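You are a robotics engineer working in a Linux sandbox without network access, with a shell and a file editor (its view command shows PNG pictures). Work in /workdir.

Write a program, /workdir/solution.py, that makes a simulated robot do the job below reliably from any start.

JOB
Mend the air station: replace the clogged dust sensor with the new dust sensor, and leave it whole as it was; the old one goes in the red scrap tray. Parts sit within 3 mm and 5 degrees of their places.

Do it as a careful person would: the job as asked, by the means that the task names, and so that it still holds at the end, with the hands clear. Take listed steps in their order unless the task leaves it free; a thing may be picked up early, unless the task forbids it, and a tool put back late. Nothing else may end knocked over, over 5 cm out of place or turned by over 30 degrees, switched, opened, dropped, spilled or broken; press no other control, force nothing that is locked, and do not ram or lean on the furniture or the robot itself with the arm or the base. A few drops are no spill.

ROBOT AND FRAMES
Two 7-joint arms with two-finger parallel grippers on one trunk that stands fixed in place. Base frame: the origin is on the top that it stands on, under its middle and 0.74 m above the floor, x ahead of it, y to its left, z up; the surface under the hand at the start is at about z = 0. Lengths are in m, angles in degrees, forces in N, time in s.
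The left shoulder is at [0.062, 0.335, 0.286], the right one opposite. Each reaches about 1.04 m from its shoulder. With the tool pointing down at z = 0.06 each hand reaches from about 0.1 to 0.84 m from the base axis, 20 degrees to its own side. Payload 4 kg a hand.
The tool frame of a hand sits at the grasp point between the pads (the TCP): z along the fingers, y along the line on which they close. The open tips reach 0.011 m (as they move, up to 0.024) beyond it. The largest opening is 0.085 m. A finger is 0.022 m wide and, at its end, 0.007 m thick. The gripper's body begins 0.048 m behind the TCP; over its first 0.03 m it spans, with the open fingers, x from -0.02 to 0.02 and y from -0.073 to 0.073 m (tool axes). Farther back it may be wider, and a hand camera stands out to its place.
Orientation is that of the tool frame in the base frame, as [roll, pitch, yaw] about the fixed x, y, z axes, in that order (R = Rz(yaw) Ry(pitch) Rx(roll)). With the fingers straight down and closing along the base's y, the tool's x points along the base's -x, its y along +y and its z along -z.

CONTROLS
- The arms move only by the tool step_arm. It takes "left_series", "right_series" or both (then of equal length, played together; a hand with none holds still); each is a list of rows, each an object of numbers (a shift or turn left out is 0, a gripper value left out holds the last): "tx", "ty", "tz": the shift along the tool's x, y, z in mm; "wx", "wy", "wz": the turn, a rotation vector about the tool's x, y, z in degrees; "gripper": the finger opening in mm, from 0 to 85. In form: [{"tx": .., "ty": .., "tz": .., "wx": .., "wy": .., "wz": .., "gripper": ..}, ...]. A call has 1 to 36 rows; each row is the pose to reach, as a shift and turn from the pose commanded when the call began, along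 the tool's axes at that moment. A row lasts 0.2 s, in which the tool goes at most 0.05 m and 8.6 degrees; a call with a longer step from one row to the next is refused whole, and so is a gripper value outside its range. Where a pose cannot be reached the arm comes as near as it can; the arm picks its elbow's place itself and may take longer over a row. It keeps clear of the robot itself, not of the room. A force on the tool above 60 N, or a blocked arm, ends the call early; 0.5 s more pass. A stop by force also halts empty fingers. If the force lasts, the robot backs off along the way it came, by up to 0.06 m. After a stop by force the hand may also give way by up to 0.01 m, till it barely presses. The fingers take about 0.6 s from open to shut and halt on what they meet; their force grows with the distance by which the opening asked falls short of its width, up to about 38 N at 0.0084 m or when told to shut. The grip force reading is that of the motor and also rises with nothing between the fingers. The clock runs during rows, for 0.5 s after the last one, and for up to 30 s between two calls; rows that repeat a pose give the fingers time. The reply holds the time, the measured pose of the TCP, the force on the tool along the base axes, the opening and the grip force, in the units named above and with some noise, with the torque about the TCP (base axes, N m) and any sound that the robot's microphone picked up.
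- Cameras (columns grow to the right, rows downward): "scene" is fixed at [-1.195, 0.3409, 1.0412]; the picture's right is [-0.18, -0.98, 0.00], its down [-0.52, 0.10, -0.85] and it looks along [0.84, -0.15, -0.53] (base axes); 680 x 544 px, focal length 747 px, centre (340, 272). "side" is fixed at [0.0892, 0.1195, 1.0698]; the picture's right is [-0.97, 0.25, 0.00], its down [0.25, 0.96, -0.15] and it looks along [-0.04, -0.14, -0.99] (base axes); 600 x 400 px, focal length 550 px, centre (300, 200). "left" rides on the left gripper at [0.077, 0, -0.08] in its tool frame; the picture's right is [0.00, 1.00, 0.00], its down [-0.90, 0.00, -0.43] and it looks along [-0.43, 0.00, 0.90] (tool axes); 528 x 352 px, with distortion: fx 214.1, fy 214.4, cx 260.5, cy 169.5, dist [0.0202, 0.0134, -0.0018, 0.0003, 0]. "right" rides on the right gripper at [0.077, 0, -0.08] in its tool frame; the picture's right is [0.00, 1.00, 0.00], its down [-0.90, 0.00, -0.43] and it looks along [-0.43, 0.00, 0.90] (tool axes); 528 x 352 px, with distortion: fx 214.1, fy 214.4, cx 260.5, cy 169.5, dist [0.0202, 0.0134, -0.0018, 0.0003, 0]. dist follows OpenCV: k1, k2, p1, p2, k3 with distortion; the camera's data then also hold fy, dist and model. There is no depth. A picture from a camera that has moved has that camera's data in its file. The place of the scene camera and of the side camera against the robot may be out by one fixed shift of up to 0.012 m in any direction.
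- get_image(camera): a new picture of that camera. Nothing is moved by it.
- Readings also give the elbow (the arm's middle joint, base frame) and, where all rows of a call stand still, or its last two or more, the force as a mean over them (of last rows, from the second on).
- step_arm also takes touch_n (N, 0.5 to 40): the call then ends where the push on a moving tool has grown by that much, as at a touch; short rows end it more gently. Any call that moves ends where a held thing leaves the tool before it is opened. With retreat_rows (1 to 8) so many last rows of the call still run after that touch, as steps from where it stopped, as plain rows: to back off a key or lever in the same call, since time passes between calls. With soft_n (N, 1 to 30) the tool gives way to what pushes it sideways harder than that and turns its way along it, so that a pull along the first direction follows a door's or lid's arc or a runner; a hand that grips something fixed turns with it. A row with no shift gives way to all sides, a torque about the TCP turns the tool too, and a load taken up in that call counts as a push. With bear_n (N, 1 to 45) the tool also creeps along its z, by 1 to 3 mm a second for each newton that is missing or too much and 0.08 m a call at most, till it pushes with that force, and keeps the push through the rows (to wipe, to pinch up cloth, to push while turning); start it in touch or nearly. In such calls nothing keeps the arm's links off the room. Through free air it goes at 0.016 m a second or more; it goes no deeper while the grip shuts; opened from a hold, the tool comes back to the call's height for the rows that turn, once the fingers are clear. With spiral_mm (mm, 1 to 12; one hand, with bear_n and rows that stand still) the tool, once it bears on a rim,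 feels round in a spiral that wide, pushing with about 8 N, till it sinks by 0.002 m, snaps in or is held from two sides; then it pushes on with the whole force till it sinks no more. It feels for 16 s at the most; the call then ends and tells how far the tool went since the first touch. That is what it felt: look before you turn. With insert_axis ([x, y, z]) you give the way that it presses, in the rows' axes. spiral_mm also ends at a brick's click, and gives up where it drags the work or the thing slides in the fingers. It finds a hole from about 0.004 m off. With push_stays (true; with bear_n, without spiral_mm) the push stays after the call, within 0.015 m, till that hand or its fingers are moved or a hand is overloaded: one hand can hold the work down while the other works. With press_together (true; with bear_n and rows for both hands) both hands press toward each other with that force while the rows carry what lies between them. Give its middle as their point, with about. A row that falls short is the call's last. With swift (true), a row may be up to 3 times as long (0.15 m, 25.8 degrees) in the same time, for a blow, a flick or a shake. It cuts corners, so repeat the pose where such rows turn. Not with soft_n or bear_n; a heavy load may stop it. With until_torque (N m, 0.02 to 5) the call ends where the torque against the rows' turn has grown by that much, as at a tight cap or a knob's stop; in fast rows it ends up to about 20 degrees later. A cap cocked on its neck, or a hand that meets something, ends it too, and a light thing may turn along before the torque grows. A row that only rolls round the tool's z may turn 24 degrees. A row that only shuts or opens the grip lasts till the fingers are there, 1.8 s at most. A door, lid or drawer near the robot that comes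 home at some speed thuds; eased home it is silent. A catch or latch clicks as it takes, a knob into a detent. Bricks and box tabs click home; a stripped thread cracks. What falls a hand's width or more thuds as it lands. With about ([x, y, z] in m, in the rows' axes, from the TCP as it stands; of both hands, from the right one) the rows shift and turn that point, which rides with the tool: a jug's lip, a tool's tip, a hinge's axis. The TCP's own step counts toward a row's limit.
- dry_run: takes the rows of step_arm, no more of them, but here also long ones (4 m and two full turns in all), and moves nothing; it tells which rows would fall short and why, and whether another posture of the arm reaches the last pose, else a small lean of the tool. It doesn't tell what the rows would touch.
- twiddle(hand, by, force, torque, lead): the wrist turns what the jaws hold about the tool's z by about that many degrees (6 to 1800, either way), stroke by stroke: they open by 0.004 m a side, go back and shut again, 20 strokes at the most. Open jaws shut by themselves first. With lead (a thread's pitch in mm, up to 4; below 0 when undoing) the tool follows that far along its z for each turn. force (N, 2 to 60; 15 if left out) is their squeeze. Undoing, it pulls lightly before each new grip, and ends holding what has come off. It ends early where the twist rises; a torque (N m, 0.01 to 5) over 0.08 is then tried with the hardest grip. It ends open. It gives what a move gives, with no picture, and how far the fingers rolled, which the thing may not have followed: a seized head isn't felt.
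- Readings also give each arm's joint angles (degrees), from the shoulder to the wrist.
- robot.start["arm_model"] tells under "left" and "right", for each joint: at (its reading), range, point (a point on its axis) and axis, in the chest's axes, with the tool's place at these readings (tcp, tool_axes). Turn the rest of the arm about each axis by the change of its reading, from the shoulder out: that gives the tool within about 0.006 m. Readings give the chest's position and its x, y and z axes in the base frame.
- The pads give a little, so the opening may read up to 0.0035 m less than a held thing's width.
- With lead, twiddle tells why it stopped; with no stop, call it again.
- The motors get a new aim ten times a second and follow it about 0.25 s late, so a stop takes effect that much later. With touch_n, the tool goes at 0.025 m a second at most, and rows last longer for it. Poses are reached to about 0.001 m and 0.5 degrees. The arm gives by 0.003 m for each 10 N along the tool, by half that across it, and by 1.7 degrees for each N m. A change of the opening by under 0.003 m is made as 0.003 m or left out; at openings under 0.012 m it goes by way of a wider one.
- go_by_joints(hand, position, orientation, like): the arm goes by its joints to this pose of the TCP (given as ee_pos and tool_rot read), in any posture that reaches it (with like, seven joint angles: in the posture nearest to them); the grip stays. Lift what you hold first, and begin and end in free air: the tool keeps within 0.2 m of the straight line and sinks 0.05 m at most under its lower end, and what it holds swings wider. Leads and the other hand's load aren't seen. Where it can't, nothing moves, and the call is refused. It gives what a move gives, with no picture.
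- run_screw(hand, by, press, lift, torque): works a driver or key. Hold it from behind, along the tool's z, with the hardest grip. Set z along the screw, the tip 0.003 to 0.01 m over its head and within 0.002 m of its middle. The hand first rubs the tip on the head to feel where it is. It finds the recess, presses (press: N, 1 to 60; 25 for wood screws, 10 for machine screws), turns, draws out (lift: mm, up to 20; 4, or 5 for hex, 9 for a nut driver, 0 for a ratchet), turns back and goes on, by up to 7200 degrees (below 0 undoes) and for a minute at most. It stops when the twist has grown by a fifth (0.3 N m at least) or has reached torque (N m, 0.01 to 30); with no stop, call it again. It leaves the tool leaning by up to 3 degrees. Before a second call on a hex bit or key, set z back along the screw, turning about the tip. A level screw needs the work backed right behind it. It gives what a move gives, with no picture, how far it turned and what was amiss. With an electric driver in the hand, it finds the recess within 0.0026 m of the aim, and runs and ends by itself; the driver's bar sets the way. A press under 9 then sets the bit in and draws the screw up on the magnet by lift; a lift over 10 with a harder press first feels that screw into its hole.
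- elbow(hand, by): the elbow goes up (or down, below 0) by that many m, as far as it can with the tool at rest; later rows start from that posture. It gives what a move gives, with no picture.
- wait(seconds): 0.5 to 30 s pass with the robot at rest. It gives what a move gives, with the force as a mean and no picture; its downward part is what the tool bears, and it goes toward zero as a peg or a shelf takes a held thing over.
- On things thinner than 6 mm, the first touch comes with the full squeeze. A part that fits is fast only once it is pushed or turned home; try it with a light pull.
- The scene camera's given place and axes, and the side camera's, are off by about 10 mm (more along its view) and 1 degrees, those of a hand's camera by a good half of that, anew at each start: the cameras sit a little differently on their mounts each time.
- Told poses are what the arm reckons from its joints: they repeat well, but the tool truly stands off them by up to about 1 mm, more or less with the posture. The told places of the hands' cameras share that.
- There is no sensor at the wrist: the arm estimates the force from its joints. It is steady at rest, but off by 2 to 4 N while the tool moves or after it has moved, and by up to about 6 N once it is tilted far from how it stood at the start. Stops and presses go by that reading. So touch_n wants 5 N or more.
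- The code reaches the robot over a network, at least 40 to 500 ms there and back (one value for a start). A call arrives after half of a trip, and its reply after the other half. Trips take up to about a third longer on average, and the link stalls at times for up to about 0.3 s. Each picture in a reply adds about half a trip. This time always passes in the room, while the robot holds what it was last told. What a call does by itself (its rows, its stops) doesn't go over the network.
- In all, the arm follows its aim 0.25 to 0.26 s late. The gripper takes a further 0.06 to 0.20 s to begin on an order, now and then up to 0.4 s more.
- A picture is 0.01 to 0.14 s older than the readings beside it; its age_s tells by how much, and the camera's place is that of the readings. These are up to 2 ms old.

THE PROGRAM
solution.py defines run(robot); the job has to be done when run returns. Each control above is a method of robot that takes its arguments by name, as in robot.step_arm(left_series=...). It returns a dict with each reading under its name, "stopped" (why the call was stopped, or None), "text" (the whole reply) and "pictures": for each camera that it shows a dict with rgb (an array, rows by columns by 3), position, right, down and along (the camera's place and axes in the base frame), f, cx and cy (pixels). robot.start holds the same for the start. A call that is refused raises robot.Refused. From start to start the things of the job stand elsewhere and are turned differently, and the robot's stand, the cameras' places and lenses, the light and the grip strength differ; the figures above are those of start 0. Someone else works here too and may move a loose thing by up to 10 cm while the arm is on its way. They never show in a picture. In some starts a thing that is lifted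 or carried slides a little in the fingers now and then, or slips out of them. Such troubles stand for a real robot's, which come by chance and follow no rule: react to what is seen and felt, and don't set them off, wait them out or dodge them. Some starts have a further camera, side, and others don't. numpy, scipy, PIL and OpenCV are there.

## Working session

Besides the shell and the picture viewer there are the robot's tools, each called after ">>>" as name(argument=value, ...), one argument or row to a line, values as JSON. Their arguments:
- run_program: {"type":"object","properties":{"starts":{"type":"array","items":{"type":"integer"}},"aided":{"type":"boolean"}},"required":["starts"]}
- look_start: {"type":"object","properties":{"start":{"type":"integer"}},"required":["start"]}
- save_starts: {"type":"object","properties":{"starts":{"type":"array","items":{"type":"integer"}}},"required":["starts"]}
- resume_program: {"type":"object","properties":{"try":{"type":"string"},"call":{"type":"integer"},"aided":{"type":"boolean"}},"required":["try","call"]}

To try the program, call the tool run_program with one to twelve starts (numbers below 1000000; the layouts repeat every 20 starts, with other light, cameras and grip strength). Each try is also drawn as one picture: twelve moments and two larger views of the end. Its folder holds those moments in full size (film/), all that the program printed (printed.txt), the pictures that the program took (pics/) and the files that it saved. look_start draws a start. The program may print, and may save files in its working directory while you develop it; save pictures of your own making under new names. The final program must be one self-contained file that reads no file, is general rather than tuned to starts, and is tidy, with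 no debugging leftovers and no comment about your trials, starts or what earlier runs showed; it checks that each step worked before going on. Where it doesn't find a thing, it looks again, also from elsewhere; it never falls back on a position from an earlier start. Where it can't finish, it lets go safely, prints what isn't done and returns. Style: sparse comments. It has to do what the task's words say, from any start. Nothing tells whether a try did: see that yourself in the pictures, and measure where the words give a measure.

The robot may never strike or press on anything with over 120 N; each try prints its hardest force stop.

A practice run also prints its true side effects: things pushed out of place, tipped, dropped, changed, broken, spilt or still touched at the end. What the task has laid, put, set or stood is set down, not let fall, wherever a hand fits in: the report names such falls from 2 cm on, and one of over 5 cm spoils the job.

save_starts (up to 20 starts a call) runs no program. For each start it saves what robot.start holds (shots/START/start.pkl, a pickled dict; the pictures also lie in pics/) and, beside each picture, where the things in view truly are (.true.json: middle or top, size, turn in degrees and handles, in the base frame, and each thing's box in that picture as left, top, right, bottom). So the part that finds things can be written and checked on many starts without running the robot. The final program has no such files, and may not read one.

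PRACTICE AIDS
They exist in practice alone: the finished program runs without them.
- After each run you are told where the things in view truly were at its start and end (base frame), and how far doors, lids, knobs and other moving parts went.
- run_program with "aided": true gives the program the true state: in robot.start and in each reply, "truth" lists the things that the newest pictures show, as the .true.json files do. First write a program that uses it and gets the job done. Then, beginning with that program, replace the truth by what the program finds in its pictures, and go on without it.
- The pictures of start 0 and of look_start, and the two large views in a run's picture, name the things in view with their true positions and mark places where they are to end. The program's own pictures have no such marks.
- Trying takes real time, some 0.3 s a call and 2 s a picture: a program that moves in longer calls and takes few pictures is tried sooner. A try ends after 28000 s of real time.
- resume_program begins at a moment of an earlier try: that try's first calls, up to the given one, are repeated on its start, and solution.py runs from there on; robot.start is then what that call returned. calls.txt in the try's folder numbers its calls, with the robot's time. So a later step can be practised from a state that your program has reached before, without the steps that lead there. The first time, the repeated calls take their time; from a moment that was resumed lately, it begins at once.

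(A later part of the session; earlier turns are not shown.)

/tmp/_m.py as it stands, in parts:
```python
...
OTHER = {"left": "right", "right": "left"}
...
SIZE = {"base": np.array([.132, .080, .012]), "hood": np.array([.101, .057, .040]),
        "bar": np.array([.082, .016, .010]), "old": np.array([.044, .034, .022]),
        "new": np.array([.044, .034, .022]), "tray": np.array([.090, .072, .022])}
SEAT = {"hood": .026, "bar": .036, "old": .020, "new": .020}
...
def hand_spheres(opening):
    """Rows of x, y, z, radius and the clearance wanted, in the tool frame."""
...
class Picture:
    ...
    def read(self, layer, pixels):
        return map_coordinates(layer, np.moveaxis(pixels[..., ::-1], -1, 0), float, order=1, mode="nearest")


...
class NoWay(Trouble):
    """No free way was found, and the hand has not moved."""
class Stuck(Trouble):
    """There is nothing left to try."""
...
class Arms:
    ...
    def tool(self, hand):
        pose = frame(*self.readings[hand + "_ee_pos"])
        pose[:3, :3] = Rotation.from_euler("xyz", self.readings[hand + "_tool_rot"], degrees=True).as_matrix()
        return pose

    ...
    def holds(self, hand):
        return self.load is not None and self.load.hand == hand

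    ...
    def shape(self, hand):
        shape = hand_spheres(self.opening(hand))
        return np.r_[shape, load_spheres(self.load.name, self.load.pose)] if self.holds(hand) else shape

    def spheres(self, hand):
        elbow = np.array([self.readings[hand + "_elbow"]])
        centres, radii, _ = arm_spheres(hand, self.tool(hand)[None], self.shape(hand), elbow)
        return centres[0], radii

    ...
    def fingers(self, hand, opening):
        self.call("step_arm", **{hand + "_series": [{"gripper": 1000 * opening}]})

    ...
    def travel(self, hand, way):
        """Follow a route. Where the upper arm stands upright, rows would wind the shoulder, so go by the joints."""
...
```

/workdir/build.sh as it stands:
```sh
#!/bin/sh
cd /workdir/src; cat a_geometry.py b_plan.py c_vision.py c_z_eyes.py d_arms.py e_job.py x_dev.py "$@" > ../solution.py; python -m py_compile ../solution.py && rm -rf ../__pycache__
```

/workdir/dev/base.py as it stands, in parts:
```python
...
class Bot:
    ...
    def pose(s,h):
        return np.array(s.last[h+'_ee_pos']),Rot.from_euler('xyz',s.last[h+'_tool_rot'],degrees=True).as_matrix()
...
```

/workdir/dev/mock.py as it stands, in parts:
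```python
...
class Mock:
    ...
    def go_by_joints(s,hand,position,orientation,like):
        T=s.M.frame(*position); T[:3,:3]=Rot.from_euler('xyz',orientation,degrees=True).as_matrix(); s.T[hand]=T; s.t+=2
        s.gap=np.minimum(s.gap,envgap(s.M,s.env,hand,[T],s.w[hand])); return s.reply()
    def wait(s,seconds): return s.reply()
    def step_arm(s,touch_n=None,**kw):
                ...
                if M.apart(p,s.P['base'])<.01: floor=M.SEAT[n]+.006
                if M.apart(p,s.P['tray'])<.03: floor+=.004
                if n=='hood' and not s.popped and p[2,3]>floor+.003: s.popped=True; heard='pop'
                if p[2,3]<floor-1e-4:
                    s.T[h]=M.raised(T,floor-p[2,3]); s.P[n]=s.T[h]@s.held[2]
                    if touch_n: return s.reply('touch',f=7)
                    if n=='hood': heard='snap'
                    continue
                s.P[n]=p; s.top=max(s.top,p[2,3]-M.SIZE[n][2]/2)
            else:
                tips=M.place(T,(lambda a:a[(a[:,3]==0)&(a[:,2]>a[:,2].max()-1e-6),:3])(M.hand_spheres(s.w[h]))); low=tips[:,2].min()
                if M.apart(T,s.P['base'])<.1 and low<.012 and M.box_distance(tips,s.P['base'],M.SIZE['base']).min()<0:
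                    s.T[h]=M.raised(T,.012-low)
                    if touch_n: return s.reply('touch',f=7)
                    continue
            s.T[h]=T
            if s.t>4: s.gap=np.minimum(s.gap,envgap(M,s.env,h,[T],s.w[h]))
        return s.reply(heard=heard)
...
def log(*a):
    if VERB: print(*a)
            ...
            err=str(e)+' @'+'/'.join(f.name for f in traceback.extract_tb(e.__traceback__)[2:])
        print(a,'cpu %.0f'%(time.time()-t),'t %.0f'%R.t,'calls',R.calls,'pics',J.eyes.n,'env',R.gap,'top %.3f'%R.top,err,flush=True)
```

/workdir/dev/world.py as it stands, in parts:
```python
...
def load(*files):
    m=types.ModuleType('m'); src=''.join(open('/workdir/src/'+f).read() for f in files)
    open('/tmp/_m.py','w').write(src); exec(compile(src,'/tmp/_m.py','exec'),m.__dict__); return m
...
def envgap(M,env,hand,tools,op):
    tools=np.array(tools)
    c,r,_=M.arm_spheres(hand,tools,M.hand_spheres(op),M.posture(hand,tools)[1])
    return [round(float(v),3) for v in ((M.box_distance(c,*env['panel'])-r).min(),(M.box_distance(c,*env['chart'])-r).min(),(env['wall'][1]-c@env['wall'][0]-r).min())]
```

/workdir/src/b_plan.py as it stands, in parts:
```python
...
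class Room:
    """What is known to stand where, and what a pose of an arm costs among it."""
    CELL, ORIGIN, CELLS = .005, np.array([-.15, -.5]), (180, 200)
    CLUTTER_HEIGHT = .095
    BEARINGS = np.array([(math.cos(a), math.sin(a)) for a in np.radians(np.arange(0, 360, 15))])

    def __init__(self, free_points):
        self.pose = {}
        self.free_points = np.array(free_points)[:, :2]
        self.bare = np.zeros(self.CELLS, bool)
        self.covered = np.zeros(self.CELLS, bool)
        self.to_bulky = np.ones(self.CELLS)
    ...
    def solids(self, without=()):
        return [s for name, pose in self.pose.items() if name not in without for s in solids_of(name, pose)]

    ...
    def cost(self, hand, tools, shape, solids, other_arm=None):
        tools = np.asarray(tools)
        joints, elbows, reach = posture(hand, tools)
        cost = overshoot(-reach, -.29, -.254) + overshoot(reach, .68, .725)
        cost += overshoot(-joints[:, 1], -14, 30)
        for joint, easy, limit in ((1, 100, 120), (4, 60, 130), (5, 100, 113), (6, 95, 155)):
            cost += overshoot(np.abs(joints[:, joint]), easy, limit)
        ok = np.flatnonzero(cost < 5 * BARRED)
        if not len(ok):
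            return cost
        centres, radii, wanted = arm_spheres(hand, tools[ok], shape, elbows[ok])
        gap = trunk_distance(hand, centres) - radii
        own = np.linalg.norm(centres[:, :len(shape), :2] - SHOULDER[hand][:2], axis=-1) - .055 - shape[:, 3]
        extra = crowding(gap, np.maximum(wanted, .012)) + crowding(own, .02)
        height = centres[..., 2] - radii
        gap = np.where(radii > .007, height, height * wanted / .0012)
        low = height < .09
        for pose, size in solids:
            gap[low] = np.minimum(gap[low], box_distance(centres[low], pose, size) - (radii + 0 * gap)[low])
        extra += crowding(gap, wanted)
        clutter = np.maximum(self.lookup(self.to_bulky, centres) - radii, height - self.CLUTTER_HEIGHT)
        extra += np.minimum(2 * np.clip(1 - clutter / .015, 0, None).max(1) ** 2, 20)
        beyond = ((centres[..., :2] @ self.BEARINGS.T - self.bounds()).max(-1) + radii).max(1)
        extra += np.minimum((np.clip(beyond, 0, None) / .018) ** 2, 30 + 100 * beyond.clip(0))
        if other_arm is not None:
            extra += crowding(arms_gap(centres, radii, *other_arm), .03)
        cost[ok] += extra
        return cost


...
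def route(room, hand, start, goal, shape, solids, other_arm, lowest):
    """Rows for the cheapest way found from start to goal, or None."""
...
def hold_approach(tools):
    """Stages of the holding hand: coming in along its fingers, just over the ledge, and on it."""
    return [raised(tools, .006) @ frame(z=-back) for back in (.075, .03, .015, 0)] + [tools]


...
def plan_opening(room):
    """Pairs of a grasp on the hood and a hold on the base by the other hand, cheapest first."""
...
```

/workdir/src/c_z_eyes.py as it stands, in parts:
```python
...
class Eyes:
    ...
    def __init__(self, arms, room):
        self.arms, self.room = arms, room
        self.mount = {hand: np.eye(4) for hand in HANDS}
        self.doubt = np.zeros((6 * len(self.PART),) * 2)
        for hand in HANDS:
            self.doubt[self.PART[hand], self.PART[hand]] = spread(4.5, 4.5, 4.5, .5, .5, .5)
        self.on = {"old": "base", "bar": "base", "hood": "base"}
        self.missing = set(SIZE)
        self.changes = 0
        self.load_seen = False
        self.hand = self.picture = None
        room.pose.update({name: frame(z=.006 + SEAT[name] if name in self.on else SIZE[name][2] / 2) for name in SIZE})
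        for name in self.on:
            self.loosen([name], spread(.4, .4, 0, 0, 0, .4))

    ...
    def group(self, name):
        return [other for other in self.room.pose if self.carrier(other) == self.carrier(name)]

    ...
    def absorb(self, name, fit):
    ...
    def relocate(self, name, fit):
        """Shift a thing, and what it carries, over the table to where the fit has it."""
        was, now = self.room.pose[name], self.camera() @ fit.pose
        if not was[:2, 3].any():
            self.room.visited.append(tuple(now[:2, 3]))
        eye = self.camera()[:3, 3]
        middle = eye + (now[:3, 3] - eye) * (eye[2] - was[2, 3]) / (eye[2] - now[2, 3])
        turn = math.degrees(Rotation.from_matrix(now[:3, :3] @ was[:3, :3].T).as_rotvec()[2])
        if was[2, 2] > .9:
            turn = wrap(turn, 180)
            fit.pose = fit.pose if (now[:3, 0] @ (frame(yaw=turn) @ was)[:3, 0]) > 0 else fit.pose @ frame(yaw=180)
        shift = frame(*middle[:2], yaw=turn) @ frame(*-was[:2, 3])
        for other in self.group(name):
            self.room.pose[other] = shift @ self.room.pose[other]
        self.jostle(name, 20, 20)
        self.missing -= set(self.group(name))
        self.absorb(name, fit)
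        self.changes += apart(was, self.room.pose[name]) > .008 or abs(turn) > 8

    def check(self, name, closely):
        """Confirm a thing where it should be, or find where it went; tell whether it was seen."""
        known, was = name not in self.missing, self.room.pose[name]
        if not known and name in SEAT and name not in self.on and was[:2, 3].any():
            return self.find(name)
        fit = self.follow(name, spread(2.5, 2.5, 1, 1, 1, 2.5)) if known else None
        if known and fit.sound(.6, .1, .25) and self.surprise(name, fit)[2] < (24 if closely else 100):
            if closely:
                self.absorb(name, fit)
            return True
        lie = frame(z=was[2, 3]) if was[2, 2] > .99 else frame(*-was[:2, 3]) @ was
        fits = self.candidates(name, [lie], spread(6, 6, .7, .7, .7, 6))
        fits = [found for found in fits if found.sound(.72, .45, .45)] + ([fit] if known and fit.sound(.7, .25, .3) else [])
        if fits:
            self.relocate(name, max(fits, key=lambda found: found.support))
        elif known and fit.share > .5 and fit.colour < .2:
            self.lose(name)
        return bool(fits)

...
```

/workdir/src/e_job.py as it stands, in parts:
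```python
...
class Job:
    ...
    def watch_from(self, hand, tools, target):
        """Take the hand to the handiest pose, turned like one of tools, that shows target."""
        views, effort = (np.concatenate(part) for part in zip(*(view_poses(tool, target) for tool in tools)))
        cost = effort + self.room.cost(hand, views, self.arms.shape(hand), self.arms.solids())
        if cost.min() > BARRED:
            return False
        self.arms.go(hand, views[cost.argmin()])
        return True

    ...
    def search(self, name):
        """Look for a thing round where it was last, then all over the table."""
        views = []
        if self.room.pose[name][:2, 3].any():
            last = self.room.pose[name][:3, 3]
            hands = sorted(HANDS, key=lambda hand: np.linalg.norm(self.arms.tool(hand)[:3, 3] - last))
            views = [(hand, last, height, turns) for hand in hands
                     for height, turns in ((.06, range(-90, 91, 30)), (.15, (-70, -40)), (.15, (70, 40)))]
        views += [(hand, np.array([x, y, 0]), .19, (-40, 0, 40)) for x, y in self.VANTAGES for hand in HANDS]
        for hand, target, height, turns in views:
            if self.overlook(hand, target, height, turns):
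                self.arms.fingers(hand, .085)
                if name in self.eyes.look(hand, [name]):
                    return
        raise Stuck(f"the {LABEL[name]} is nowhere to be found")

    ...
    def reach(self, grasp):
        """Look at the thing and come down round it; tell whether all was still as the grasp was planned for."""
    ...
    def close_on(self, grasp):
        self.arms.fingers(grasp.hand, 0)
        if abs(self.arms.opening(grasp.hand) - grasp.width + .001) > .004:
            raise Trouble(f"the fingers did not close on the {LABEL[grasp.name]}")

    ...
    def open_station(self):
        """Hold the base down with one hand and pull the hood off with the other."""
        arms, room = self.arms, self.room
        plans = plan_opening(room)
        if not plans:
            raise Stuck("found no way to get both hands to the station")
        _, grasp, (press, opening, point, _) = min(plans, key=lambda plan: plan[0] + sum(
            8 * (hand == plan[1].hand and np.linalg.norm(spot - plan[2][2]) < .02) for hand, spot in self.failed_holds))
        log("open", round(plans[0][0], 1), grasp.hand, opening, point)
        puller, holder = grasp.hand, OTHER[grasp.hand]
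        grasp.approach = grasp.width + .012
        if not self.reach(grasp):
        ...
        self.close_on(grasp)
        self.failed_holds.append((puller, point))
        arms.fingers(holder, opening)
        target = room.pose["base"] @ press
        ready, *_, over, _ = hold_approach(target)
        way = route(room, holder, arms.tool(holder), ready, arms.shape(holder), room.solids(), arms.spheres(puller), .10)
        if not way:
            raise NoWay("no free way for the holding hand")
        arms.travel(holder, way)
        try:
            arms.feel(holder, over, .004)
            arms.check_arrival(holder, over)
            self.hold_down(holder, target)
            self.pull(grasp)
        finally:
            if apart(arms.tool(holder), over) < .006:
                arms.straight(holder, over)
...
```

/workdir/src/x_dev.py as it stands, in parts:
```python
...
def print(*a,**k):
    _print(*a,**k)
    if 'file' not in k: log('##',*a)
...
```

```bash
cd /workdir; cat runs/019_start2/log.txt; echo; cat runs/019_start18/log.txt
```

```text
  p1 c1 l survey<run |  |base [-255.  -97.   -0.] -43.0 t0 u4.5  {'base', 'new', 'hood', 'old', 'bar', 'tray'}
  p2 c2 r survey<run | tray s1.00 v0.53 c1.00 x1 |base [-255.  -97.   -0.] -43.0 t0 u4.4 CHANGE  {'base', 'new', 'hood', 'old', 'bar'}
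find new [(1.0, 1.0, 1.0), (1.0, 1.0, 1.0), (1.0, 1.0, 1.0), (1.0, 1.0, 1.0)]
settle new None [ 0.1548 -0.0711  0.0131] 1 1 0.0021
  p3 c9 l survey<run | hood s0.90 v1.00 c1.00 x7; new s1.00 v1.00 c1.00 x2; tray s0.81 v1.00 c1.00 x14 |base [-1.4 -5.9 -0. ] 0.7 t0 u2.8 CHANGE  
  p4 c19 r survey<run | hood s0.91 v1.00 c1.00 x20; new s0.95 v1.00 c0.95 x2; tray s0.92 v1.00 c1.00 x8 |base [-1.4 -1.1 -0. ] 1.1 t0 u2.3  
open 2.5 right 0.068 [-0.052  0.   ]
  p5 c22 r calibrate | hood s0.89 v1.00 c1.00 x2 |base [-1.4 -1.1 -0. ] 1.0 t0 u1.5  
  p6 c24 r calibrate | hood s0.96 v1.00 c1.00 x7 |base [-0.2 -0.9 -0. ] 0.6 t0 u1.0  
  p7 c27 r reach | hood s0.88 v1.00 c0.96 x2 |hood [-0.2 -0.4  0. ] 0.5 t0 u0.8  
  p8 c38 r reach | hood s0.89 v1.00 c0.62 x1 |hood [-0.1 -0.4  0. ] 0.5 t0 u0.8  
hold True -0.0003 1.7
pull 0.003 0.1 21.4 pop
  p9 c61 r hover | hood s0.81 v1.00 c0.51 x1 |hood [-0.2 -0.3 -0.4] 0.5 t0 u0.7  
  p10 c63 r hover | hood s0.82 v1.00 c0.52 x0 |hood [-0.7 -0.2 -0. ] 0.5 t0 u0.7  
set down hood -0.0006
  p11 c68 r confirm<let_go | hood s0.84 v1.00 c0.50 x1 |hood [0.1 0.5 0. ] 0.4 t0 u0.7  
transfer bar None 1.3 ('right', 0.016, 0)
  p12 c71 r reach | base s0.99 v0.82 c0.88 x1 |bar [-1.  -0.8 -0. ] 0.4 t0 u0.7  
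  p13 c73 r reach | base s0.95 v0.72 c0.94 x1 |bar [-0.8 -0.9 -0. ] 0.3 t0 u0.7  
  p14 c80 r hover | bar s0.89 v1.00 c0.86 x1 |bar [-0.6 -0.9  0.1] 0.4 t0 u0.7  
  p15 c82 r hover | bar s0.94 v1.00 c0.86 x0 |bar [-0.1 -0.7 -0.4] -0.2 t0 u0.7  
set down bar -0.0006
  p16 c87 r confirm<let_go | bar s1.00 v1.00 c0.99 x0 |bar [-0.5 -0.7  0. ] 0.2 t0 u0.7  
transfer old tray 0.2 ('right', 0.034, 0)
  p17 c90 r reach | base s0.93 v0.85 c0.89 x0 |old [-1.   0.2  0. ] 0.3 t0 u0.6  
  p18 c92 r reach | base s0.90 v0.81 c0.95 x2 |old [-0.6 -0.1  0. ] 0.3 t0 u0.6  
  p19 c99 r hover | old s0.63 v1.00 c0.99 x1; tray s1.00 v0.89 c0.72 x1 |tray [-1.1  0.2  0. ] 0.2 t0 |old [-1.3  0.8 -1.2] -0.4 t0 u0.6  
  p20 c101 r hover | old s0.61 v1.00 c1.00 x2 |old [-1.9 -0.3 -1.2] 0.2 t0 u0.6  
set down old 0.0027
  p21 c106 r confirm<let_go | tray s1.00 v0.83 c0.77 x2 |old [-1.  -0.8  0. ] 0.1 t0 u0.6  
confirm old 0.67 1.0 0.69 [-0.4  0.3 -0.9  0.3  2.   0.2]
transfer new base 0.4 ('right', 0.034, 0)
  p22 c109 r reach | new s1.00 v1.00 c1.00 x2 |new [-0.1 -1.2  0. ] -0.2 t0 u0.5  
  p23 c111 r reach | new s1.00 v1.00 c0.82 x2 |new [-0.  -1.3  0. ] -0.2 t0 u0.5  
  p24 c118 r hover | new s0.88 v1.00 c0.98 x0; base s0.97 v0.72 c0.82 x0 |base [-0.9 -1.  -0. ] 0.2 t0 |new [-1.  -0.3  0.2] -0.6 t0 u0.5  
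  p25 c120 r hover | new s0.88 v1.00 c0.96 x0; base s0.93 v0.55 c0.88 x1 |base [-0.7 -0.8 -0. ] 0.3 t0 |new [-0.2 -0.7  0.2] -0.5 t0 u0.5  
  p26 c124 r look_at_load<seat<put | new s0.90 v0.85 c0.87 x0 |new [-0.7 -0.7  0.4] -0.6 t0 u0.5  
seat new 0 0 [-0.  -0.1  0.4] [0.  0.1 0.2] 0.5 3.2 True
  p27 c127 r confirm<let_go | base s0.87 v0.78 c0.87 x0 |new [-0.4 -0.8  0. ] 0.1 t0 u0.5  
confirm new 1.0 0.88 0.91 [ 0.1 -0.1  0.1 -0.5 -0.  -0.2]
transfer bar base 0.9 ('right', 0.016, 0)
  p28 c130 r reach | bar s1.00 v1.00 c1.00 x1 |bar [-0.8 -0.2  0. ] 0.0 t0 u0.5  
  p29 c132 r reach | bar s1.00 v1.00 c1.00 x1 |bar [-0.7 -0.2  0. ] 0.0 t0 u0.5  
  p30 c139 r hover | bar s1.00 v1.00 c0.90 x0; base s0.96 v0.61 c0.78 x0 |base [-0.7 -0.8 -0. ] 0.2 t0 |bar [-0.8 -0.9 -0.6] 0.3 t0 u0.5  
  p31 c141 r hover | bar s0.91 v1.00 c0.92 x0; base s0.98 v0.51 c0.97 x0 |base [-0.7 -0.9 -0. ] 0.2 t0 |bar [-0.7 -1.1 -0.8] 0.3 t0 u0.5  
  p32 c145 r look_at_load<seat<put | bar s0.98 v0.91 c0.90 x0 |bar [-0.6 -0.1  0.2] 0.3 t0 u0.5  
seat bar 0 0 [0.6 0.5 0.2] [-0.  -0.3  0.1] -0.2 3.7 True
  p33 c148 r confirm<let_go | base s0.88 v0.69 c0.82 x0 |bar [-0.4 -0.9 -0. ] 0.2 t0 u0.5  
confirm bar 0.96 1.0 0.98 [ 1.   0.4  1.1 -0.5 -0.6  0.2]
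transfer hood base 0.0 ('right', 0.057, 0)
  p34 c155 r reach | hood s0.98 v1.00 c1.00 x1 |hood [-0.4 -0.   0. ] 0.3 t0 u0.5  
  p35 c157 r reach | hood s0.89 v1.00 c1.00 x0 |hood [-0.2  0.   0. ] 0.3 t0 u0.5  
  p36 c164 r hover | hood s0.87 v1.00 c0.88 x0; base s0.97 v0.36 c0.78 x1 |base [-0.5 -0.8 -0. ] 0.3 t0 |hood [-0.2 -0.  -0.6] 0.2 t0 u0.5  
  p37 c166 r hover | hood s0.90 v1.00 c0.88 x2; base s0.96 v0.23 c0.82 x0 |base [-0.5 -0.8 -0. ] 0.3 t0 |hood [-0.7  0.1  0.2] 0.2 t0 u0.5  
  p38 c170 r look_at_load<seat<put | hood s0.85 v1.00 c0.83 x0 |hood [-0.3 -0.3  0.1] 0.2 t0 u0.5  
seat hood 0 0 [0.5 0.3 1.1] [-0.  -0.1 -0. ] 0.8 1.8 True
push 21.8 snap
  p39 c179 r confirm<let_go | hood s0.90 v1.00 c1.00 x0 |hood [-0.4 -0.4  0. ] 0.3 t0 u0.5  
  p40 c181 r confirm<inspect | tray s1.00 v1.00 c1.00 x7 |old [-0.8 -0.8  0. ] 0.1 t0 u0.4  
confirm old 1.0 1.0 1.0 [0.6 0.3 0.1 0.3 0.8 0.2]
  p41 c183 r confirm<inspect | hood s0.97 v1.00 c1.00 x21 |hood [-0.7 -0.2  0. ] 0.2 t0 u0.4  
## The air station is mended.

find new []
  p1 c1 l survey<run | hood s1.00 v1.00 c0.97 x3; tray s0.83 v0.47 c0.69 x2 |base [-2.5  3.4 -0. ] -0.5 t0 u4.3 CHANGE  {'new'}
find new []
  p2 c2 r survey<run | hood s0.93 v1.00 c1.00 x5; tray s0.76 v0.60 c0.71 x1 |base [-2.2  0.6 -0. ] -0.5 t0 u3.6  {'new'}
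find new [(1.0, 1.0, 0.73), (1.0, 1.0, 0.72), (1.0, 1.0, 0.71), (1.0, 1.0, 0.71)]
settle new None [0.0807 0.0691 0.0096] 1 1 -0.0014
  p3 c6 l survey<run | hood s0.98 v1.00 c1.00 x7; new s1.00 v1.00 c0.73 x0; tray s1.00 v1.00 c1.00 x6 |base [-1.3  0.7 -0. ] -0.4 t0 u2.1 CHANGE  
  p4 c16 r survey<run | hood s1.00 v0.86 c1.00 x15; new s1.00 v1.00 c0.78 x1; tray s0.81 v1.00 c1.00 x11 |base [-0.5  0.  -0. ] 0.0 t0 u2.0  
open 2.3 right 0.068 [-0.052  0.   ]
  p5 c19 r calibrate | hood s0.87 v1.00 c1.00 x2 |base [-0.1 -0.1 -0. ] -0.1 t0 u1.1  
  p6 c21 r calibrate | hood s1.00 v1.00 c1.00 x2 |base [-0.3 -0.4 -0. ] -0.1 t0 u0.9  
  p7 c29 r reach | hood s0.99 v0.90 c0.97 x1 |hood [-0.4 -0.   0. ] -0.1 t0 u0.7  
  p8 c31 r reach | hood s0.95 v1.00 c1.00 x0 |hood [-0.4 -0.1  0. ] -0.1 t0 u0.7  
hold True -0.0003 1.4
pull 0.0028 1.9 26.2 pop
  p9 c53 r hover | hood s0.95 v1.00 c0.87 x1 |hood [ 0.3 -0.   0.2] -0.3 t0 u0.7  
  p10 c55 r hover | hood s0.94 v1.00 c0.81 x7 |hood [ 0.2 -0.4 -0.5] -0.3 t0 u0.7  
set down hood -0.0001
  p11 c60 r confirm<let_go | hood s0.90 v1.00 c1.00 x0 |hood [-0.1 -0.   0. ] -0.5 t0 u0.7  
transfer bar None 0.9 ('right', 0.016, 0)
  p12 c63 r reach | base s1.00 v0.73 c0.79 x0 |bar [-0.6 -0.5 -0. ] -0.2 t0 u0.7  
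  p13 c65 r reach | base s0.98 v0.73 c0.88 x0 |bar [-0.5 -0.6 -0. ] -0.2 t0 u0.7  
  p14 c72 r hover | bar s0.92 v1.00 c0.92 x1 |bar [-0.8 -0.3  0.1] -0.2 t1 u0.7  
  p15 c74 r hover | bar s0.94 v1.00 c0.92 x0 |bar [-0.9  0.2 -0.4] -0.2 t0 u0.7  
set down bar 0.0001
  p16 c79 r confirm<let_go | bar s1.00 v1.00 c0.96 x0 |bar [-0.4 -0.4  0. ] -0.1 t0 u0.6  
transfer old tray 0.1 ('right', 0.034, 0)
  p17 c82 r reach | base s0.99 v0.74 c0.83 x1 |old [-0.6 -0.7  0. ] -0.2 t0 u0.6  
  p18 c84 r reach | base s0.96 v0.83 c0.87 x1 |old [-0.7 -0.8  0. ] -0.2 t0 u0.6  
  p19 c91 r hover | old s0.66 v1.00 c0.90 x1; tray s1.00 v0.89 c0.92 x0 |tray [-1.2 -0.3  0. ] 0.6 t0 |old [-1.1 -0.8 -0.4] 0.3 t0 u0.6  
  p20 c93 r hover | old s0.60 v1.00 c0.92 x1 |old [-1.2 -1.  -0.5] -0.4 t1 u0.6  
set down old 0.004
  p21 c98 r confirm<let_go | tray s0.94 v0.86 c0.95 x1 |old [-1.4 -0.7  0. ] -0.6 t0 u0.6  
confirm old 0.76 1.0 0.72 [-0.3 -0.3 -0.6 -0.9 -0.3  0.6]
transfer new None 100.0 ('right', 0.044, 8)
  p22 c105 r reach | new s0.98 v1.00 c1.00 x1 |new [ 0.1 -0.5  0. ] -0.0 t0 u0.6  
  p23 c107 r reach | new s1.00 v1.00 c0.83 x2 |new [-0.2 -0.7  0. ] -0.0 t0 u0.6  
  p24 c114 r hover | new s0.85 v1.00 c0.88 x1 |new [-0.7 -0.7  0.2] -0.3 t1 u0.6  
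  p25 c116 r hover | new s0.86 v1.00 c0.87 x1 |new [-0.9 -1.1  0.6] -0.2 t0 u0.6  
set down new 0.0005
  p26 c121 r confirm<let_go | new s1.00 v1.00 c0.82 x1 |new [-1. -1.  0.] -0.3 t0 u0.6  
transfer new base 0.5 ('right', 0.034, 0)
  p27 c124 r reach | new s1.00 v1.00 c1.00 x1 |new [-0.4 -0.7  0. ] -0.2 t0 u0.5  
  p28 c126 r reach | new s1.00 v1.00 c0.87 x2 |new [-0.3 -0.8  0. ] -0.1 t0 u0.5  
  p29 c133 r hover | new s0.91 v1.00 c0.93 x2; base s1.00 v0.75 c0.80 x0 |base [-0.8 -0.7 -0. ] -0.1 t0 |new [-0.4 -0.1 -0.4] 0.1 t1 u0.4  
  p30 c135 r hover | new s0.92 v1.00 c0.95 x0; base s0.90 v0.54 c0.98 x1 |base [-0.6 -0.8 -0. ] -0.1 t0 |new [-0.4 -0.5 -0.1] -0.4 t0 u0.4  
  p31 c139 r look_at_load<seat<put | new s0.94 v0.85 c0.83 x1 |new [-0.8 -0.5  0.1] 0.2 t0 u0.4  
seat new 0 0 [ 0.  -0.4  0.1] [-0.  -0.3  0.3] -0.0 2.2 True
  p32 c142 r confirm<let_go | base s0.99 v0.78 c0.87 x0 |new [-0.8 -0.6  0. ] -0.2 t0 u0.4  
confirm new 1.0 0.88 0.87 [ 0.1 -0.3 -0.3 -0.1 -0.   0.5]
transfer bar base 0.7 ('right', 0.016, 0)
  p33 c145 r reach | bar s1.00 v1.00 c0.94 x0 |bar [-0.1 -0.   0. ] -0.1 t0 u0.4  
  p34 c147 r reach | bar s1.00 v1.00 c0.99 x0 |bar [-0.1  0.   0. ] -0.1 t0 u0.4  
  p35 c154 r hover | bar s0.92 v1.00 c0.92 x1; base s1.00 v0.62 c0.76 x0 |base [-0.9 -0.6 -0. ] -0.2 t0 |bar [-1.5  0.1 -0.7] -0.1 t0 u0.4  
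  p36 c156 r hover | bar s0.94 v1.00 c0.92 x0; base s1.00 v0.52 c0.98 x1 |base [-0.8 -0.7 -0. ] -0.1 t0 |bar [-1.  -0.8 -0.5] -0.1 t0 u0.4  
  p37 c160 r look_at_load<seat<put | bar s0.94 v0.82 c1.00 x0 |bar [-0.9 -0.7 -0.2] -0.1 t0 u0.4  
seat bar 0 0 [-0.   0.  -0.2] [-0.1  0.2  0. ] 0.1 2.5 True
  p38 c163 r confirm<let_go | base s0.99 v0.70 c0.82 x0 |bar [-0.8 -0.8 -0. ] -0.2 t0 u0.4  
confirm bar 1.0 0.91 0.92 [ 0.6  0.1  0.4  0.2 -0.1 -0. ]
transfer hood base 0.0 ('right', 0.057, 0)
  p39 c174 r reach | hood s0.97 v0.90 c1.00 x0 |hood [-0.3 -0.   0. ] -0.4 t0 u0.4  
  p40 c176 r reach | hood s0.90 v1.00 c1.00 x1 |hood [-0.2 -0.1  0. ] -0.5 t0 u0.4  
  p41 c183 r hover | hood s0.85 v0.91 c0.75 x0; base s1.00 v0.36 c0.77 x1 |base [-0.5 -0.7 -0. ] -0.1 t0 |hood [-0.3  0.2  0. ] 0.1 t0 u0.4  
  p42 c185 r hover | hood s0.85 v0.91 c0.83 x0; base s1.00 v0.23 c1.00 x5 |base [-0.5 -0.6 -0. ] -0.2 t0 |hood [-0.4 -0.5  0.1] -0.5 t1 u0.4  
  p43 c189 r look_at_load<seat<put | hood s0.88 v0.91 c0.92 x0 |hood [ 0.1 -0.6  0.5] -0.4 t0 u0.4  
seat hood 0 0 [-0.4  0.2  1.5] [ 0.1 -0.  -0.3] 1.7 2.5 True
push 23.8 snap
  p44 c198 r confirm<let_go | hood s0.98 v1.00 c1.00 x0 |hood [-0.9 -0.4  0. ] -0.5 t0 u0.4  
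  p45 c200 r confirm<inspect | tray s1.00 v1.00 c1.00 x3 |old [-1.1 -0.8  0. ] -0.5 t0 u0.4  
confirm old 1.0 1.0 1.0 [ 0.2 -0.2 -1.3  0.8 -0.9  0.1]
  p46 c202 r confirm<inspect | hood s0.99 v1.00 c1.00 x1 |hood [-0.6 -0.5  0. ] -0.4 t0 u0.4  
## The air station is mended.
```

View /workdir/runs/019_start18/film.png

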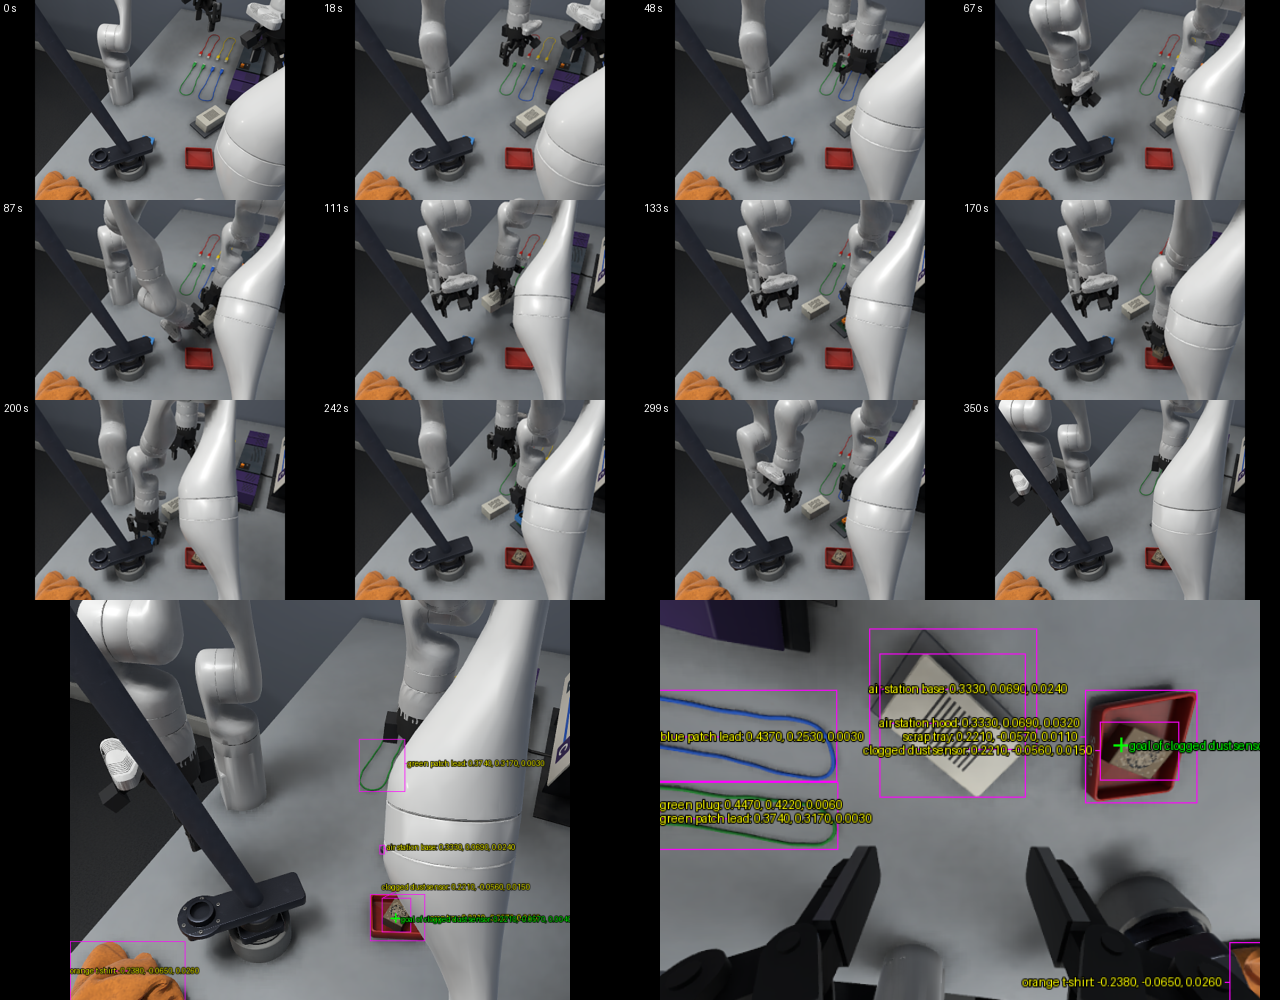

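```bash
cd /workdir; python - <<'E'
p='src/c_z_eyes.py'; s=open(p).read()
s=s.replace('''        self.missing = set(SIZE)
''','''        self.missing, self.unseen = set(SIZE), set(SIZE)
''')
s=s.replace('''        if not was[:2, 3].any():
            self.room.visited.append(tuple(now[:2, 3]))
''','''        if name in self.unseen:
            self.room.visited.append(tuple(now[:2, 3]))
''')
s=s.replace('''        self.missing -= set(self.group(name))
        self.absorb(name, fit)''','''        self.missing -= set(self.group(name))
        self.unseen -= set(self.group(name))
        self.absorb(name, fit)''')
s=s.replace("if not known and name in SEAT and name not in self.on and was[:2, 3].any():","if not known and name in SEAT and name not in self.on and name not in self.unseen:")
open(p,'w').write(s)
p='src/e_job.py'; s=open(p).read()
s=s.replace('if self.room.pose[name][:2, 3].any():','if name not in self.eyes.unseen:')
open(p,'w').write(s)
E
export OMP_NUM_THREADS=1 OPENBLAS_NUM_THREADS=1
(python dev/mock.py 1 2 3 4 5 6 7 8 9 10 > /tmp/m1.txt 2>&1 &  python dev/mock.py 11 12 13 14 15 16 17 18 19 > /tmp/m2.txt 2>&1; wait); cat /tmp/m1.txt /tmp/m2.txt | grep -v mended
```

```text
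1 cpu 11 t 248 calls 133 pics 42 env [0.026 0.111 0.102] top 0.093 
2 cpu 15 t 257 calls 141 pics 42 env [0.052 0.1   0.063] top 0.061 
Trouble: no free way for the holding hand.
3 cpu 20 t 312 calls 168 pics 48 env [0.083 0.186 0.171] top 0.061 
4 cpu 11 t 241 calls 131 pics 42 env [0.015 0.151 0.157] top 0.061 
5 cpu 12 t 238 calls 135 pics 42 env [0.014 0.086 0.013] top 0.061 
6 cpu 9 t 256 calls 138 pics 42 env [0.022 0.123 0.154] top 0.061 
7 cpu 14 t 253 calls 139 pics 42 env [0.048 0.119 0.1  ] top 0.061 
8 cpu 11 t 241 calls 132 pics 42 env [0.036 0.128 0.191] top 0.061 
9 cpu 18 t 249 calls 138 pics 42 env [0.013 0.093 0.052] top 0.063 
10 cpu 24 t 282 calls 151 pics 45 env [0.039 0.098 0.106] top 0.061 
11 cpu 12 t 248 calls 138 pics 42 env [0.028 0.099 0.205] top 0.061 
12 cpu 10 t 235 calls 130 pics 42 env [0.013 0.134 0.151] top 0.061 
13 cpu 11 t 238 calls 129 pics 42 env [0.011 0.113 0.151] top 0.061 
14 cpu 14 t 270 calls 146 pics 45 env [0.077 0.176 0.138] top 0.061 
15 cpu 10 t 231 calls 131 pics 42 env [0.032 0.174 0.151] top 0.061 
16 cpu 13 t 242 calls 134 pics 42 env [0.004 0.121 0.141] top 0.061 
17 cpu 12 t 309 calls 165 pics 45 env [0.03  0.114 0.125] top 0.081 
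18 cpu 15 t 282 calls 156 pics 47 env [0.024 0.134 0.148] top 0.061 
19 cpu 11 t 227 calls 127 pics 42 env [0.018 0.14  0.151] top 0.061 
```

```bash
cd /workdir; python - <<'E'
p='dev/mock.py'; s=open(p).read()
s=s.replace("s.gap=np.minimum(s.gap,envgap(s.M,s.env,hand,[T],s.w[hand]))","s.note(hand,T)")
s=s.replace("s.gap=np.minimum(s.gap,envgap(M,s.env,h,[T],s.w[h]))","s.note(h,T)")
s=s.replace("    def wait(s,","""    def where(s):
        fr=sys._getframe(2); n=[]
        while fr: n.append(fr.f_code.co_name); fr=fr.f_back
        return '<'.join(x for x in n if x not in('step_arm','go_by_joints','call','follow','travel','go','run','<module>','advance','watch_from'))
    def note(s,h,T):
        g=envgap(s.M,s.env,h,[T],s.w[h]); s.why=getattr(s,'why',{})
        for i in range(3):
            if g[i]<s.gap[i]: s.gap[i]=g[i]; s.why[i]=(h,s.where(),np.round(T[:3,3],2).tolist())
    def wait(s,""")
s=s.replace("s.P[n]=p; s.top=max(s.top,p[2,3]-M.SIZE[n][2]/2)","""s.P[n]=p
                if p[2,3]-M.SIZE[n][2]/2>s.top: s.top=p[2,3]-M.SIZE[n][2]/2; s.topwhy=(n,s.where())""")
s=s.replace("err,flush=True)","err,[R.why[i] for i in range(3) if R.gap[i]<.02],R.topwhy if R.top>.065 else '',flush=True)")
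open(p,'w').write(s)
E
export OMP_NUM_THREADS=1 OPENBLAS_NUM_THREADS=1
(python dev/mock.py 1 4 5 9 > /tmp/m1.txt 2>&1 &  python dev/mock.py 12 13 16 17 > /tmp/m2.txt 2>&1; wait); cat /tmp/m1.txt /tmp/m2.txt | grep -v mended; python dev/mock.py -v 3 | head -8; python - <<'E'
import json
for s in (0,4):
  for t in json.load(open(f'/workdir/shots/{s}/pics/000_scene.true.json'))['things']:
    if 'switch' in t['name'] or 'chart' in t['name'] or 'panel' in t['name']: print(s,t['name'],t['centre'],t.get('size'),t.get('foot_top_z'))
E
```

```text
1 cpu 9 t 248 calls 133 pics 42 env [0.026 0.111 0.102] top 0.093  [] ('hood', 'hover<put<open_station')
4 cpu 12 t 241 calls 131 pics 42 env [0.015 0.151 0.157] top 0.061  [('left', 'open_station', [0.35, 0.14, 0.11])] 
5 cpu 13 t 238 calls 135 pics 42 env [0.014 0.086 0.013] top 0.061  [('left', 'feel<open_station', [0.27, 0.14, 0.06]), ('right', 'overlook<survey', [0.52, -0.09, 0.25])] 
9 cpu 19 t 249 calls 138 pics 42 env [0.013 0.093 0.052] top 0.063  [('left', 'feel<open_station', [0.31, 0.2, 0.04])] 
12 cpu 9 t 235 calls 130 pics 42 env [0.013 0.134 0.151] top 0.061  [('left', 'feel<open_station', [0.25, 0.14, 0.06])] 
13 cpu 11 t 238 calls 129 pics 42 env [0.011 0.113 0.151] top 0.061  [('left', 'hover<put<transfer', [0.36, 0.06, 0.1])] 
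16 cpu 13 t 242 calls 134 pics 42 env [0.004 0.121 0.141] top 0.061  [('left', 'feel<reach<transfer', [0.41, 0.05, 0.04])] 
17 cpu 15 t 309 calls 165 pics 45 env [0.03  0.114 0.125] top 0.081  [] ('hood', 'hover<put<transfer')
open 3.4 left 0.0 [-0.0595 -0.018 ]
Trouble: no free way for the holding hand.
open 3.4 right 0.0 [ 0.0595 -0.0335]
hold True 0.0 7
pull 0.003 0 0 
pull 0.006 0 0 pop
set down hood -0.0
transfer bar None 0.9 ('left', np.float64(0.016), 0)
0 orange power switch [0.47, 0.207, 0.089] None None
0 patch chart [0.674, 0.125, 0.187] [0.42, 0.125, 0.374] [0.0, 0.374]
4 orange power switch [0.436, 0.279, 0.089] None None
4 patch chart [0.637, 0.365, 0.187] [0.42, 0.125, 0.374] [0.0, 0.374]
```

```bash
cd /workdir; python - <<'E'
p='src/b_plan.py'; s=open(p).read()
s=s.replace("CLUTTER_HEIGHT = .095","CLUTTER_HEIGHT = .1")
s=s.replace("extra += np.minimum(2 * np.clip(1 - clutter / .015, 0, None).max(1) ** 2, 20)","extra += np.minimum(5 * np.clip(1 - clutter / .025, 0, None).max(1) ** 2, 30)")
open(p,'w').write(s)
p='src/e_job.py'; s=open(p).read()
s=s.replace('''        cost = effort + self.room.cost(hand, views, self.arms.shape(hand), self.arms.solids())
''','''        cost = effort + self.room.cost(hand, views, self.arms.shape(hand), self.arms.solids())
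        cost += 60 * self.arms.holds(hand) * (views[:, 2, 3] - views[:, 2, 3].min())
''')
a=s.index("        plans = plan_opening(room)"); b=s.index("        arms.travel(holder, way)")
s=s[:a]+'''        plans = sorted(plan_opening(room), key=lambda plan: plan[0] + sum(
            8 * (hand == plan[1].hand and np.linalg.norm(spot - plan[2][2]) < .02) for hand, spot in self.failed_holds))
        if not plans:
            raise Stuck("found no way to get both hands to the station")
        grasp = plans[0][1]
        puller, holder = grasp.hand, OTHER[grasp.hand]
        grasp.approach = grasp.width + .012
        if not self.reach(grasp):
            return
        self.close_on(grasp)
        for cost, _, (press, opening, point, _) in (plan for plan in plans if plan[1] is grasp):
            log("open", round(cost, 1), grasp.hand, opening, point)
            self.failed_holds.append((puller, point))
            target = room.pose["base"] @ press
            ready, *_, over, _ = hold_approach(target)
            way = route(room, holder, arms.tool(holder), ready, hand_spheres(opening), room.solids(), arms.spheres(puller), .10)
            if way and cost < plans[0][0] + 10:
                break
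        else:
            raise NoWay("no free way for the holding hand")
        arms.fingers(holder, opening)
'''+s[b:]
open(p,'w').write(s)
E
export OMP_NUM_THREADS=1 OPENBLAS_NUM_THREADS=1
python - <<'E'
import pickle
for s in range(20):
    d=pickle.load(open(f'/workdir/shots/{s}/start.pkl','rb')); print(s,d['left_ee_pos'],d['right_ee_pos'],end=' | ' if s%2==0 else '\n')
E
(python dev/mock.py 1 4 5 9 > /tmp/m1.txt 2>&1 &  python dev/mock.py 12 13 16 17 > /tmp/m2.txt 2>&1; wait); cat /tmp/m1.txt /tmp/m2.txt | grep -v mended; python dev/mock.py -v 3 | head -8
```

```text
0 [0.4054, 0.4782, 0.3264] [0.373, 0.0474, 0.2774] | 1 [0.4244, 0.6213, 0.2659] [0.3713, 0.0564, 0.2464]
2 [0.5622, 0.4191, 0.256] [0.4471, -0.1077, 0.281] | 3 [0.3687, 0.0766, 0.3373] [0.4645, -0.283, 0.2524]
4 [0.3667, 0.0837, 0.3288] [0.4531, -0.3001, 0.3081] | 5 [0.4313, 0.3307, 0.3166] [0.5355, -0.092, 0.2507]
6 [0.428, 0.1674, 0.3048] [0.496, -0.2224, 0.2665] | 7 [0.4152, 0.3502, 0.2936] [0.4579, -0.0409, 0.2577]
8 [0.4563, 0.0546, 0.2779] [0.425, -0.3394, 0.2725] | 9 [0.4341, 0.4523, 0.3445] [0.369, 0.074, 0.3382]
10 [0.4049, 0.3634, 0.3099] [0.459, -0.0322, 0.2506] | 11 [0.5415, 0.0476, 0.328] [0.4402, -0.447, 0.2803]
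12 [0.4417, 0.4562, 0.2608] [0.376, -0.0091, 0.2666] | 13 [0.3674, 0.0821, 0.3423] [0.458, -0.2939, 0.3063]
14 [0.4502, 0.0939, 0.2595] [0.5086, -0.4246, 0.3277] | 15 [0.5011, 0.5484, 0.2737] [0.3749, -0.0337, 0.2882]
16 [0.4284, 0.1688, 0.3009] [0.4912, -0.2314, 0.246] | 17 [0.5109, 0.5126, 0.3039] [0.3755, -0.0256, 0.2847]
18 [0.375, 0.2666, 0.3132] [0.372, -0.0562, 0.3444] | 19 [0.5063, 0.557, 0.2472] [0.3737, -0.0449, 0.3259]
1 cpu 9 t 250 calls 135 pics 42 env [0.036 0.122 0.102] top 0.061  [] 
4 cpu 12 t 244 calls 133 pics 42 env [0.053 0.179 0.157] top 0.061  [] 
5 cpu 14 t 283 calls 159 pics 45 env [0.05  0.086 0.013] top 0.061  [('right', 'overlook<survey', [0.52, -0.09, 0.25])] 
9 cpu 10 t 253 calls 139 pics 42 env [0.014 0.097 0.052] top 0.061  [('right', 'feel<reach<transfer', [0.38, 0.06, 0.04])] 
12 cpu 10 t 235 calls 130 pics 42 env [0.021 0.143 0.151] top 0.061  [] 
13 cpu 12 t 232 calls 128 pics 42 env [0.016 0.113 0.151] top 0.061  [('left', 'reach<transfer', [0.36, 0.05, 0.11])] 
16 cpu 12 t 242 calls 134 pics 42 env [0.004 0.121 0.141] top 0.061  [('left', 'feel<reach<transfer', [0.41, 0.05, 0.04])] 
17 cpu 14 t 309 calls 165 pics 45 env [0.037 0.114 0.125] top 0.061  [] 
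open 3.4 left 0.0 [-0.0595 -0.018 ]
open 3.7 left 0.0 [-0.0595  0.018 ]
Trouble: no free way for the holding hand.
open 3.6 right 0.0 [ 0.0595 -0.0335]
hold True 0.0 7
pull 0.003 0 0 
pull 0.006 0 0 pop
set down hood -0.0
```

```bash
cd /workdir; ./build.sh; cat > dev/brief.py <<'E'
import sys,glob,re,os
for d in sorted(glob.glob(f'/workdir/runs/{sys.argv[1]}_*'),key=lambda d:int(d.split('start')[-1])):
    L=open(d+'/log.txt').read().split('\n'); out=[]
    for l in L:
        if l.startswith('##') and 'mended' not in l or l.startswith(('settle','find')): out.append(l[:170])
        elif l.startswith('seat') and not (l.split()[2:4]==['0','0'] and l.endswith('True')): out.append(l)
        elif l.startswith('transfer') and (' None' in l and 'bar' not in l or float(l.split()[3])>5): out.append(l)
        elif l.startswith('open') and float(l.split()[1])>8: out.append(l)
        elif l.startswith('  p'):
            n=int(l.split()[0][1:])
            errs=[max(abs(float(v)) for v in m.split()) for m in re.findall(r'\|\w+ \[([^\]]*)\]',l)]
            if n>4 and 'calibrate' not in l and (max(errs+[0])>2.2 or '{' in l) or n>4 and 'CHANGE' in l: out.append(l[:200])
    seats=[l for l in L if l.startswith('seat')]
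    print(os.path.basename(d),'OK' if any('mended' in l for l in L) else 'FAILED',len([l for l in L if l.startswith('  p')]),'pics',len(seats),'seats')
    for o in out: print('   ',o)
E
```

```text
(no output)
```

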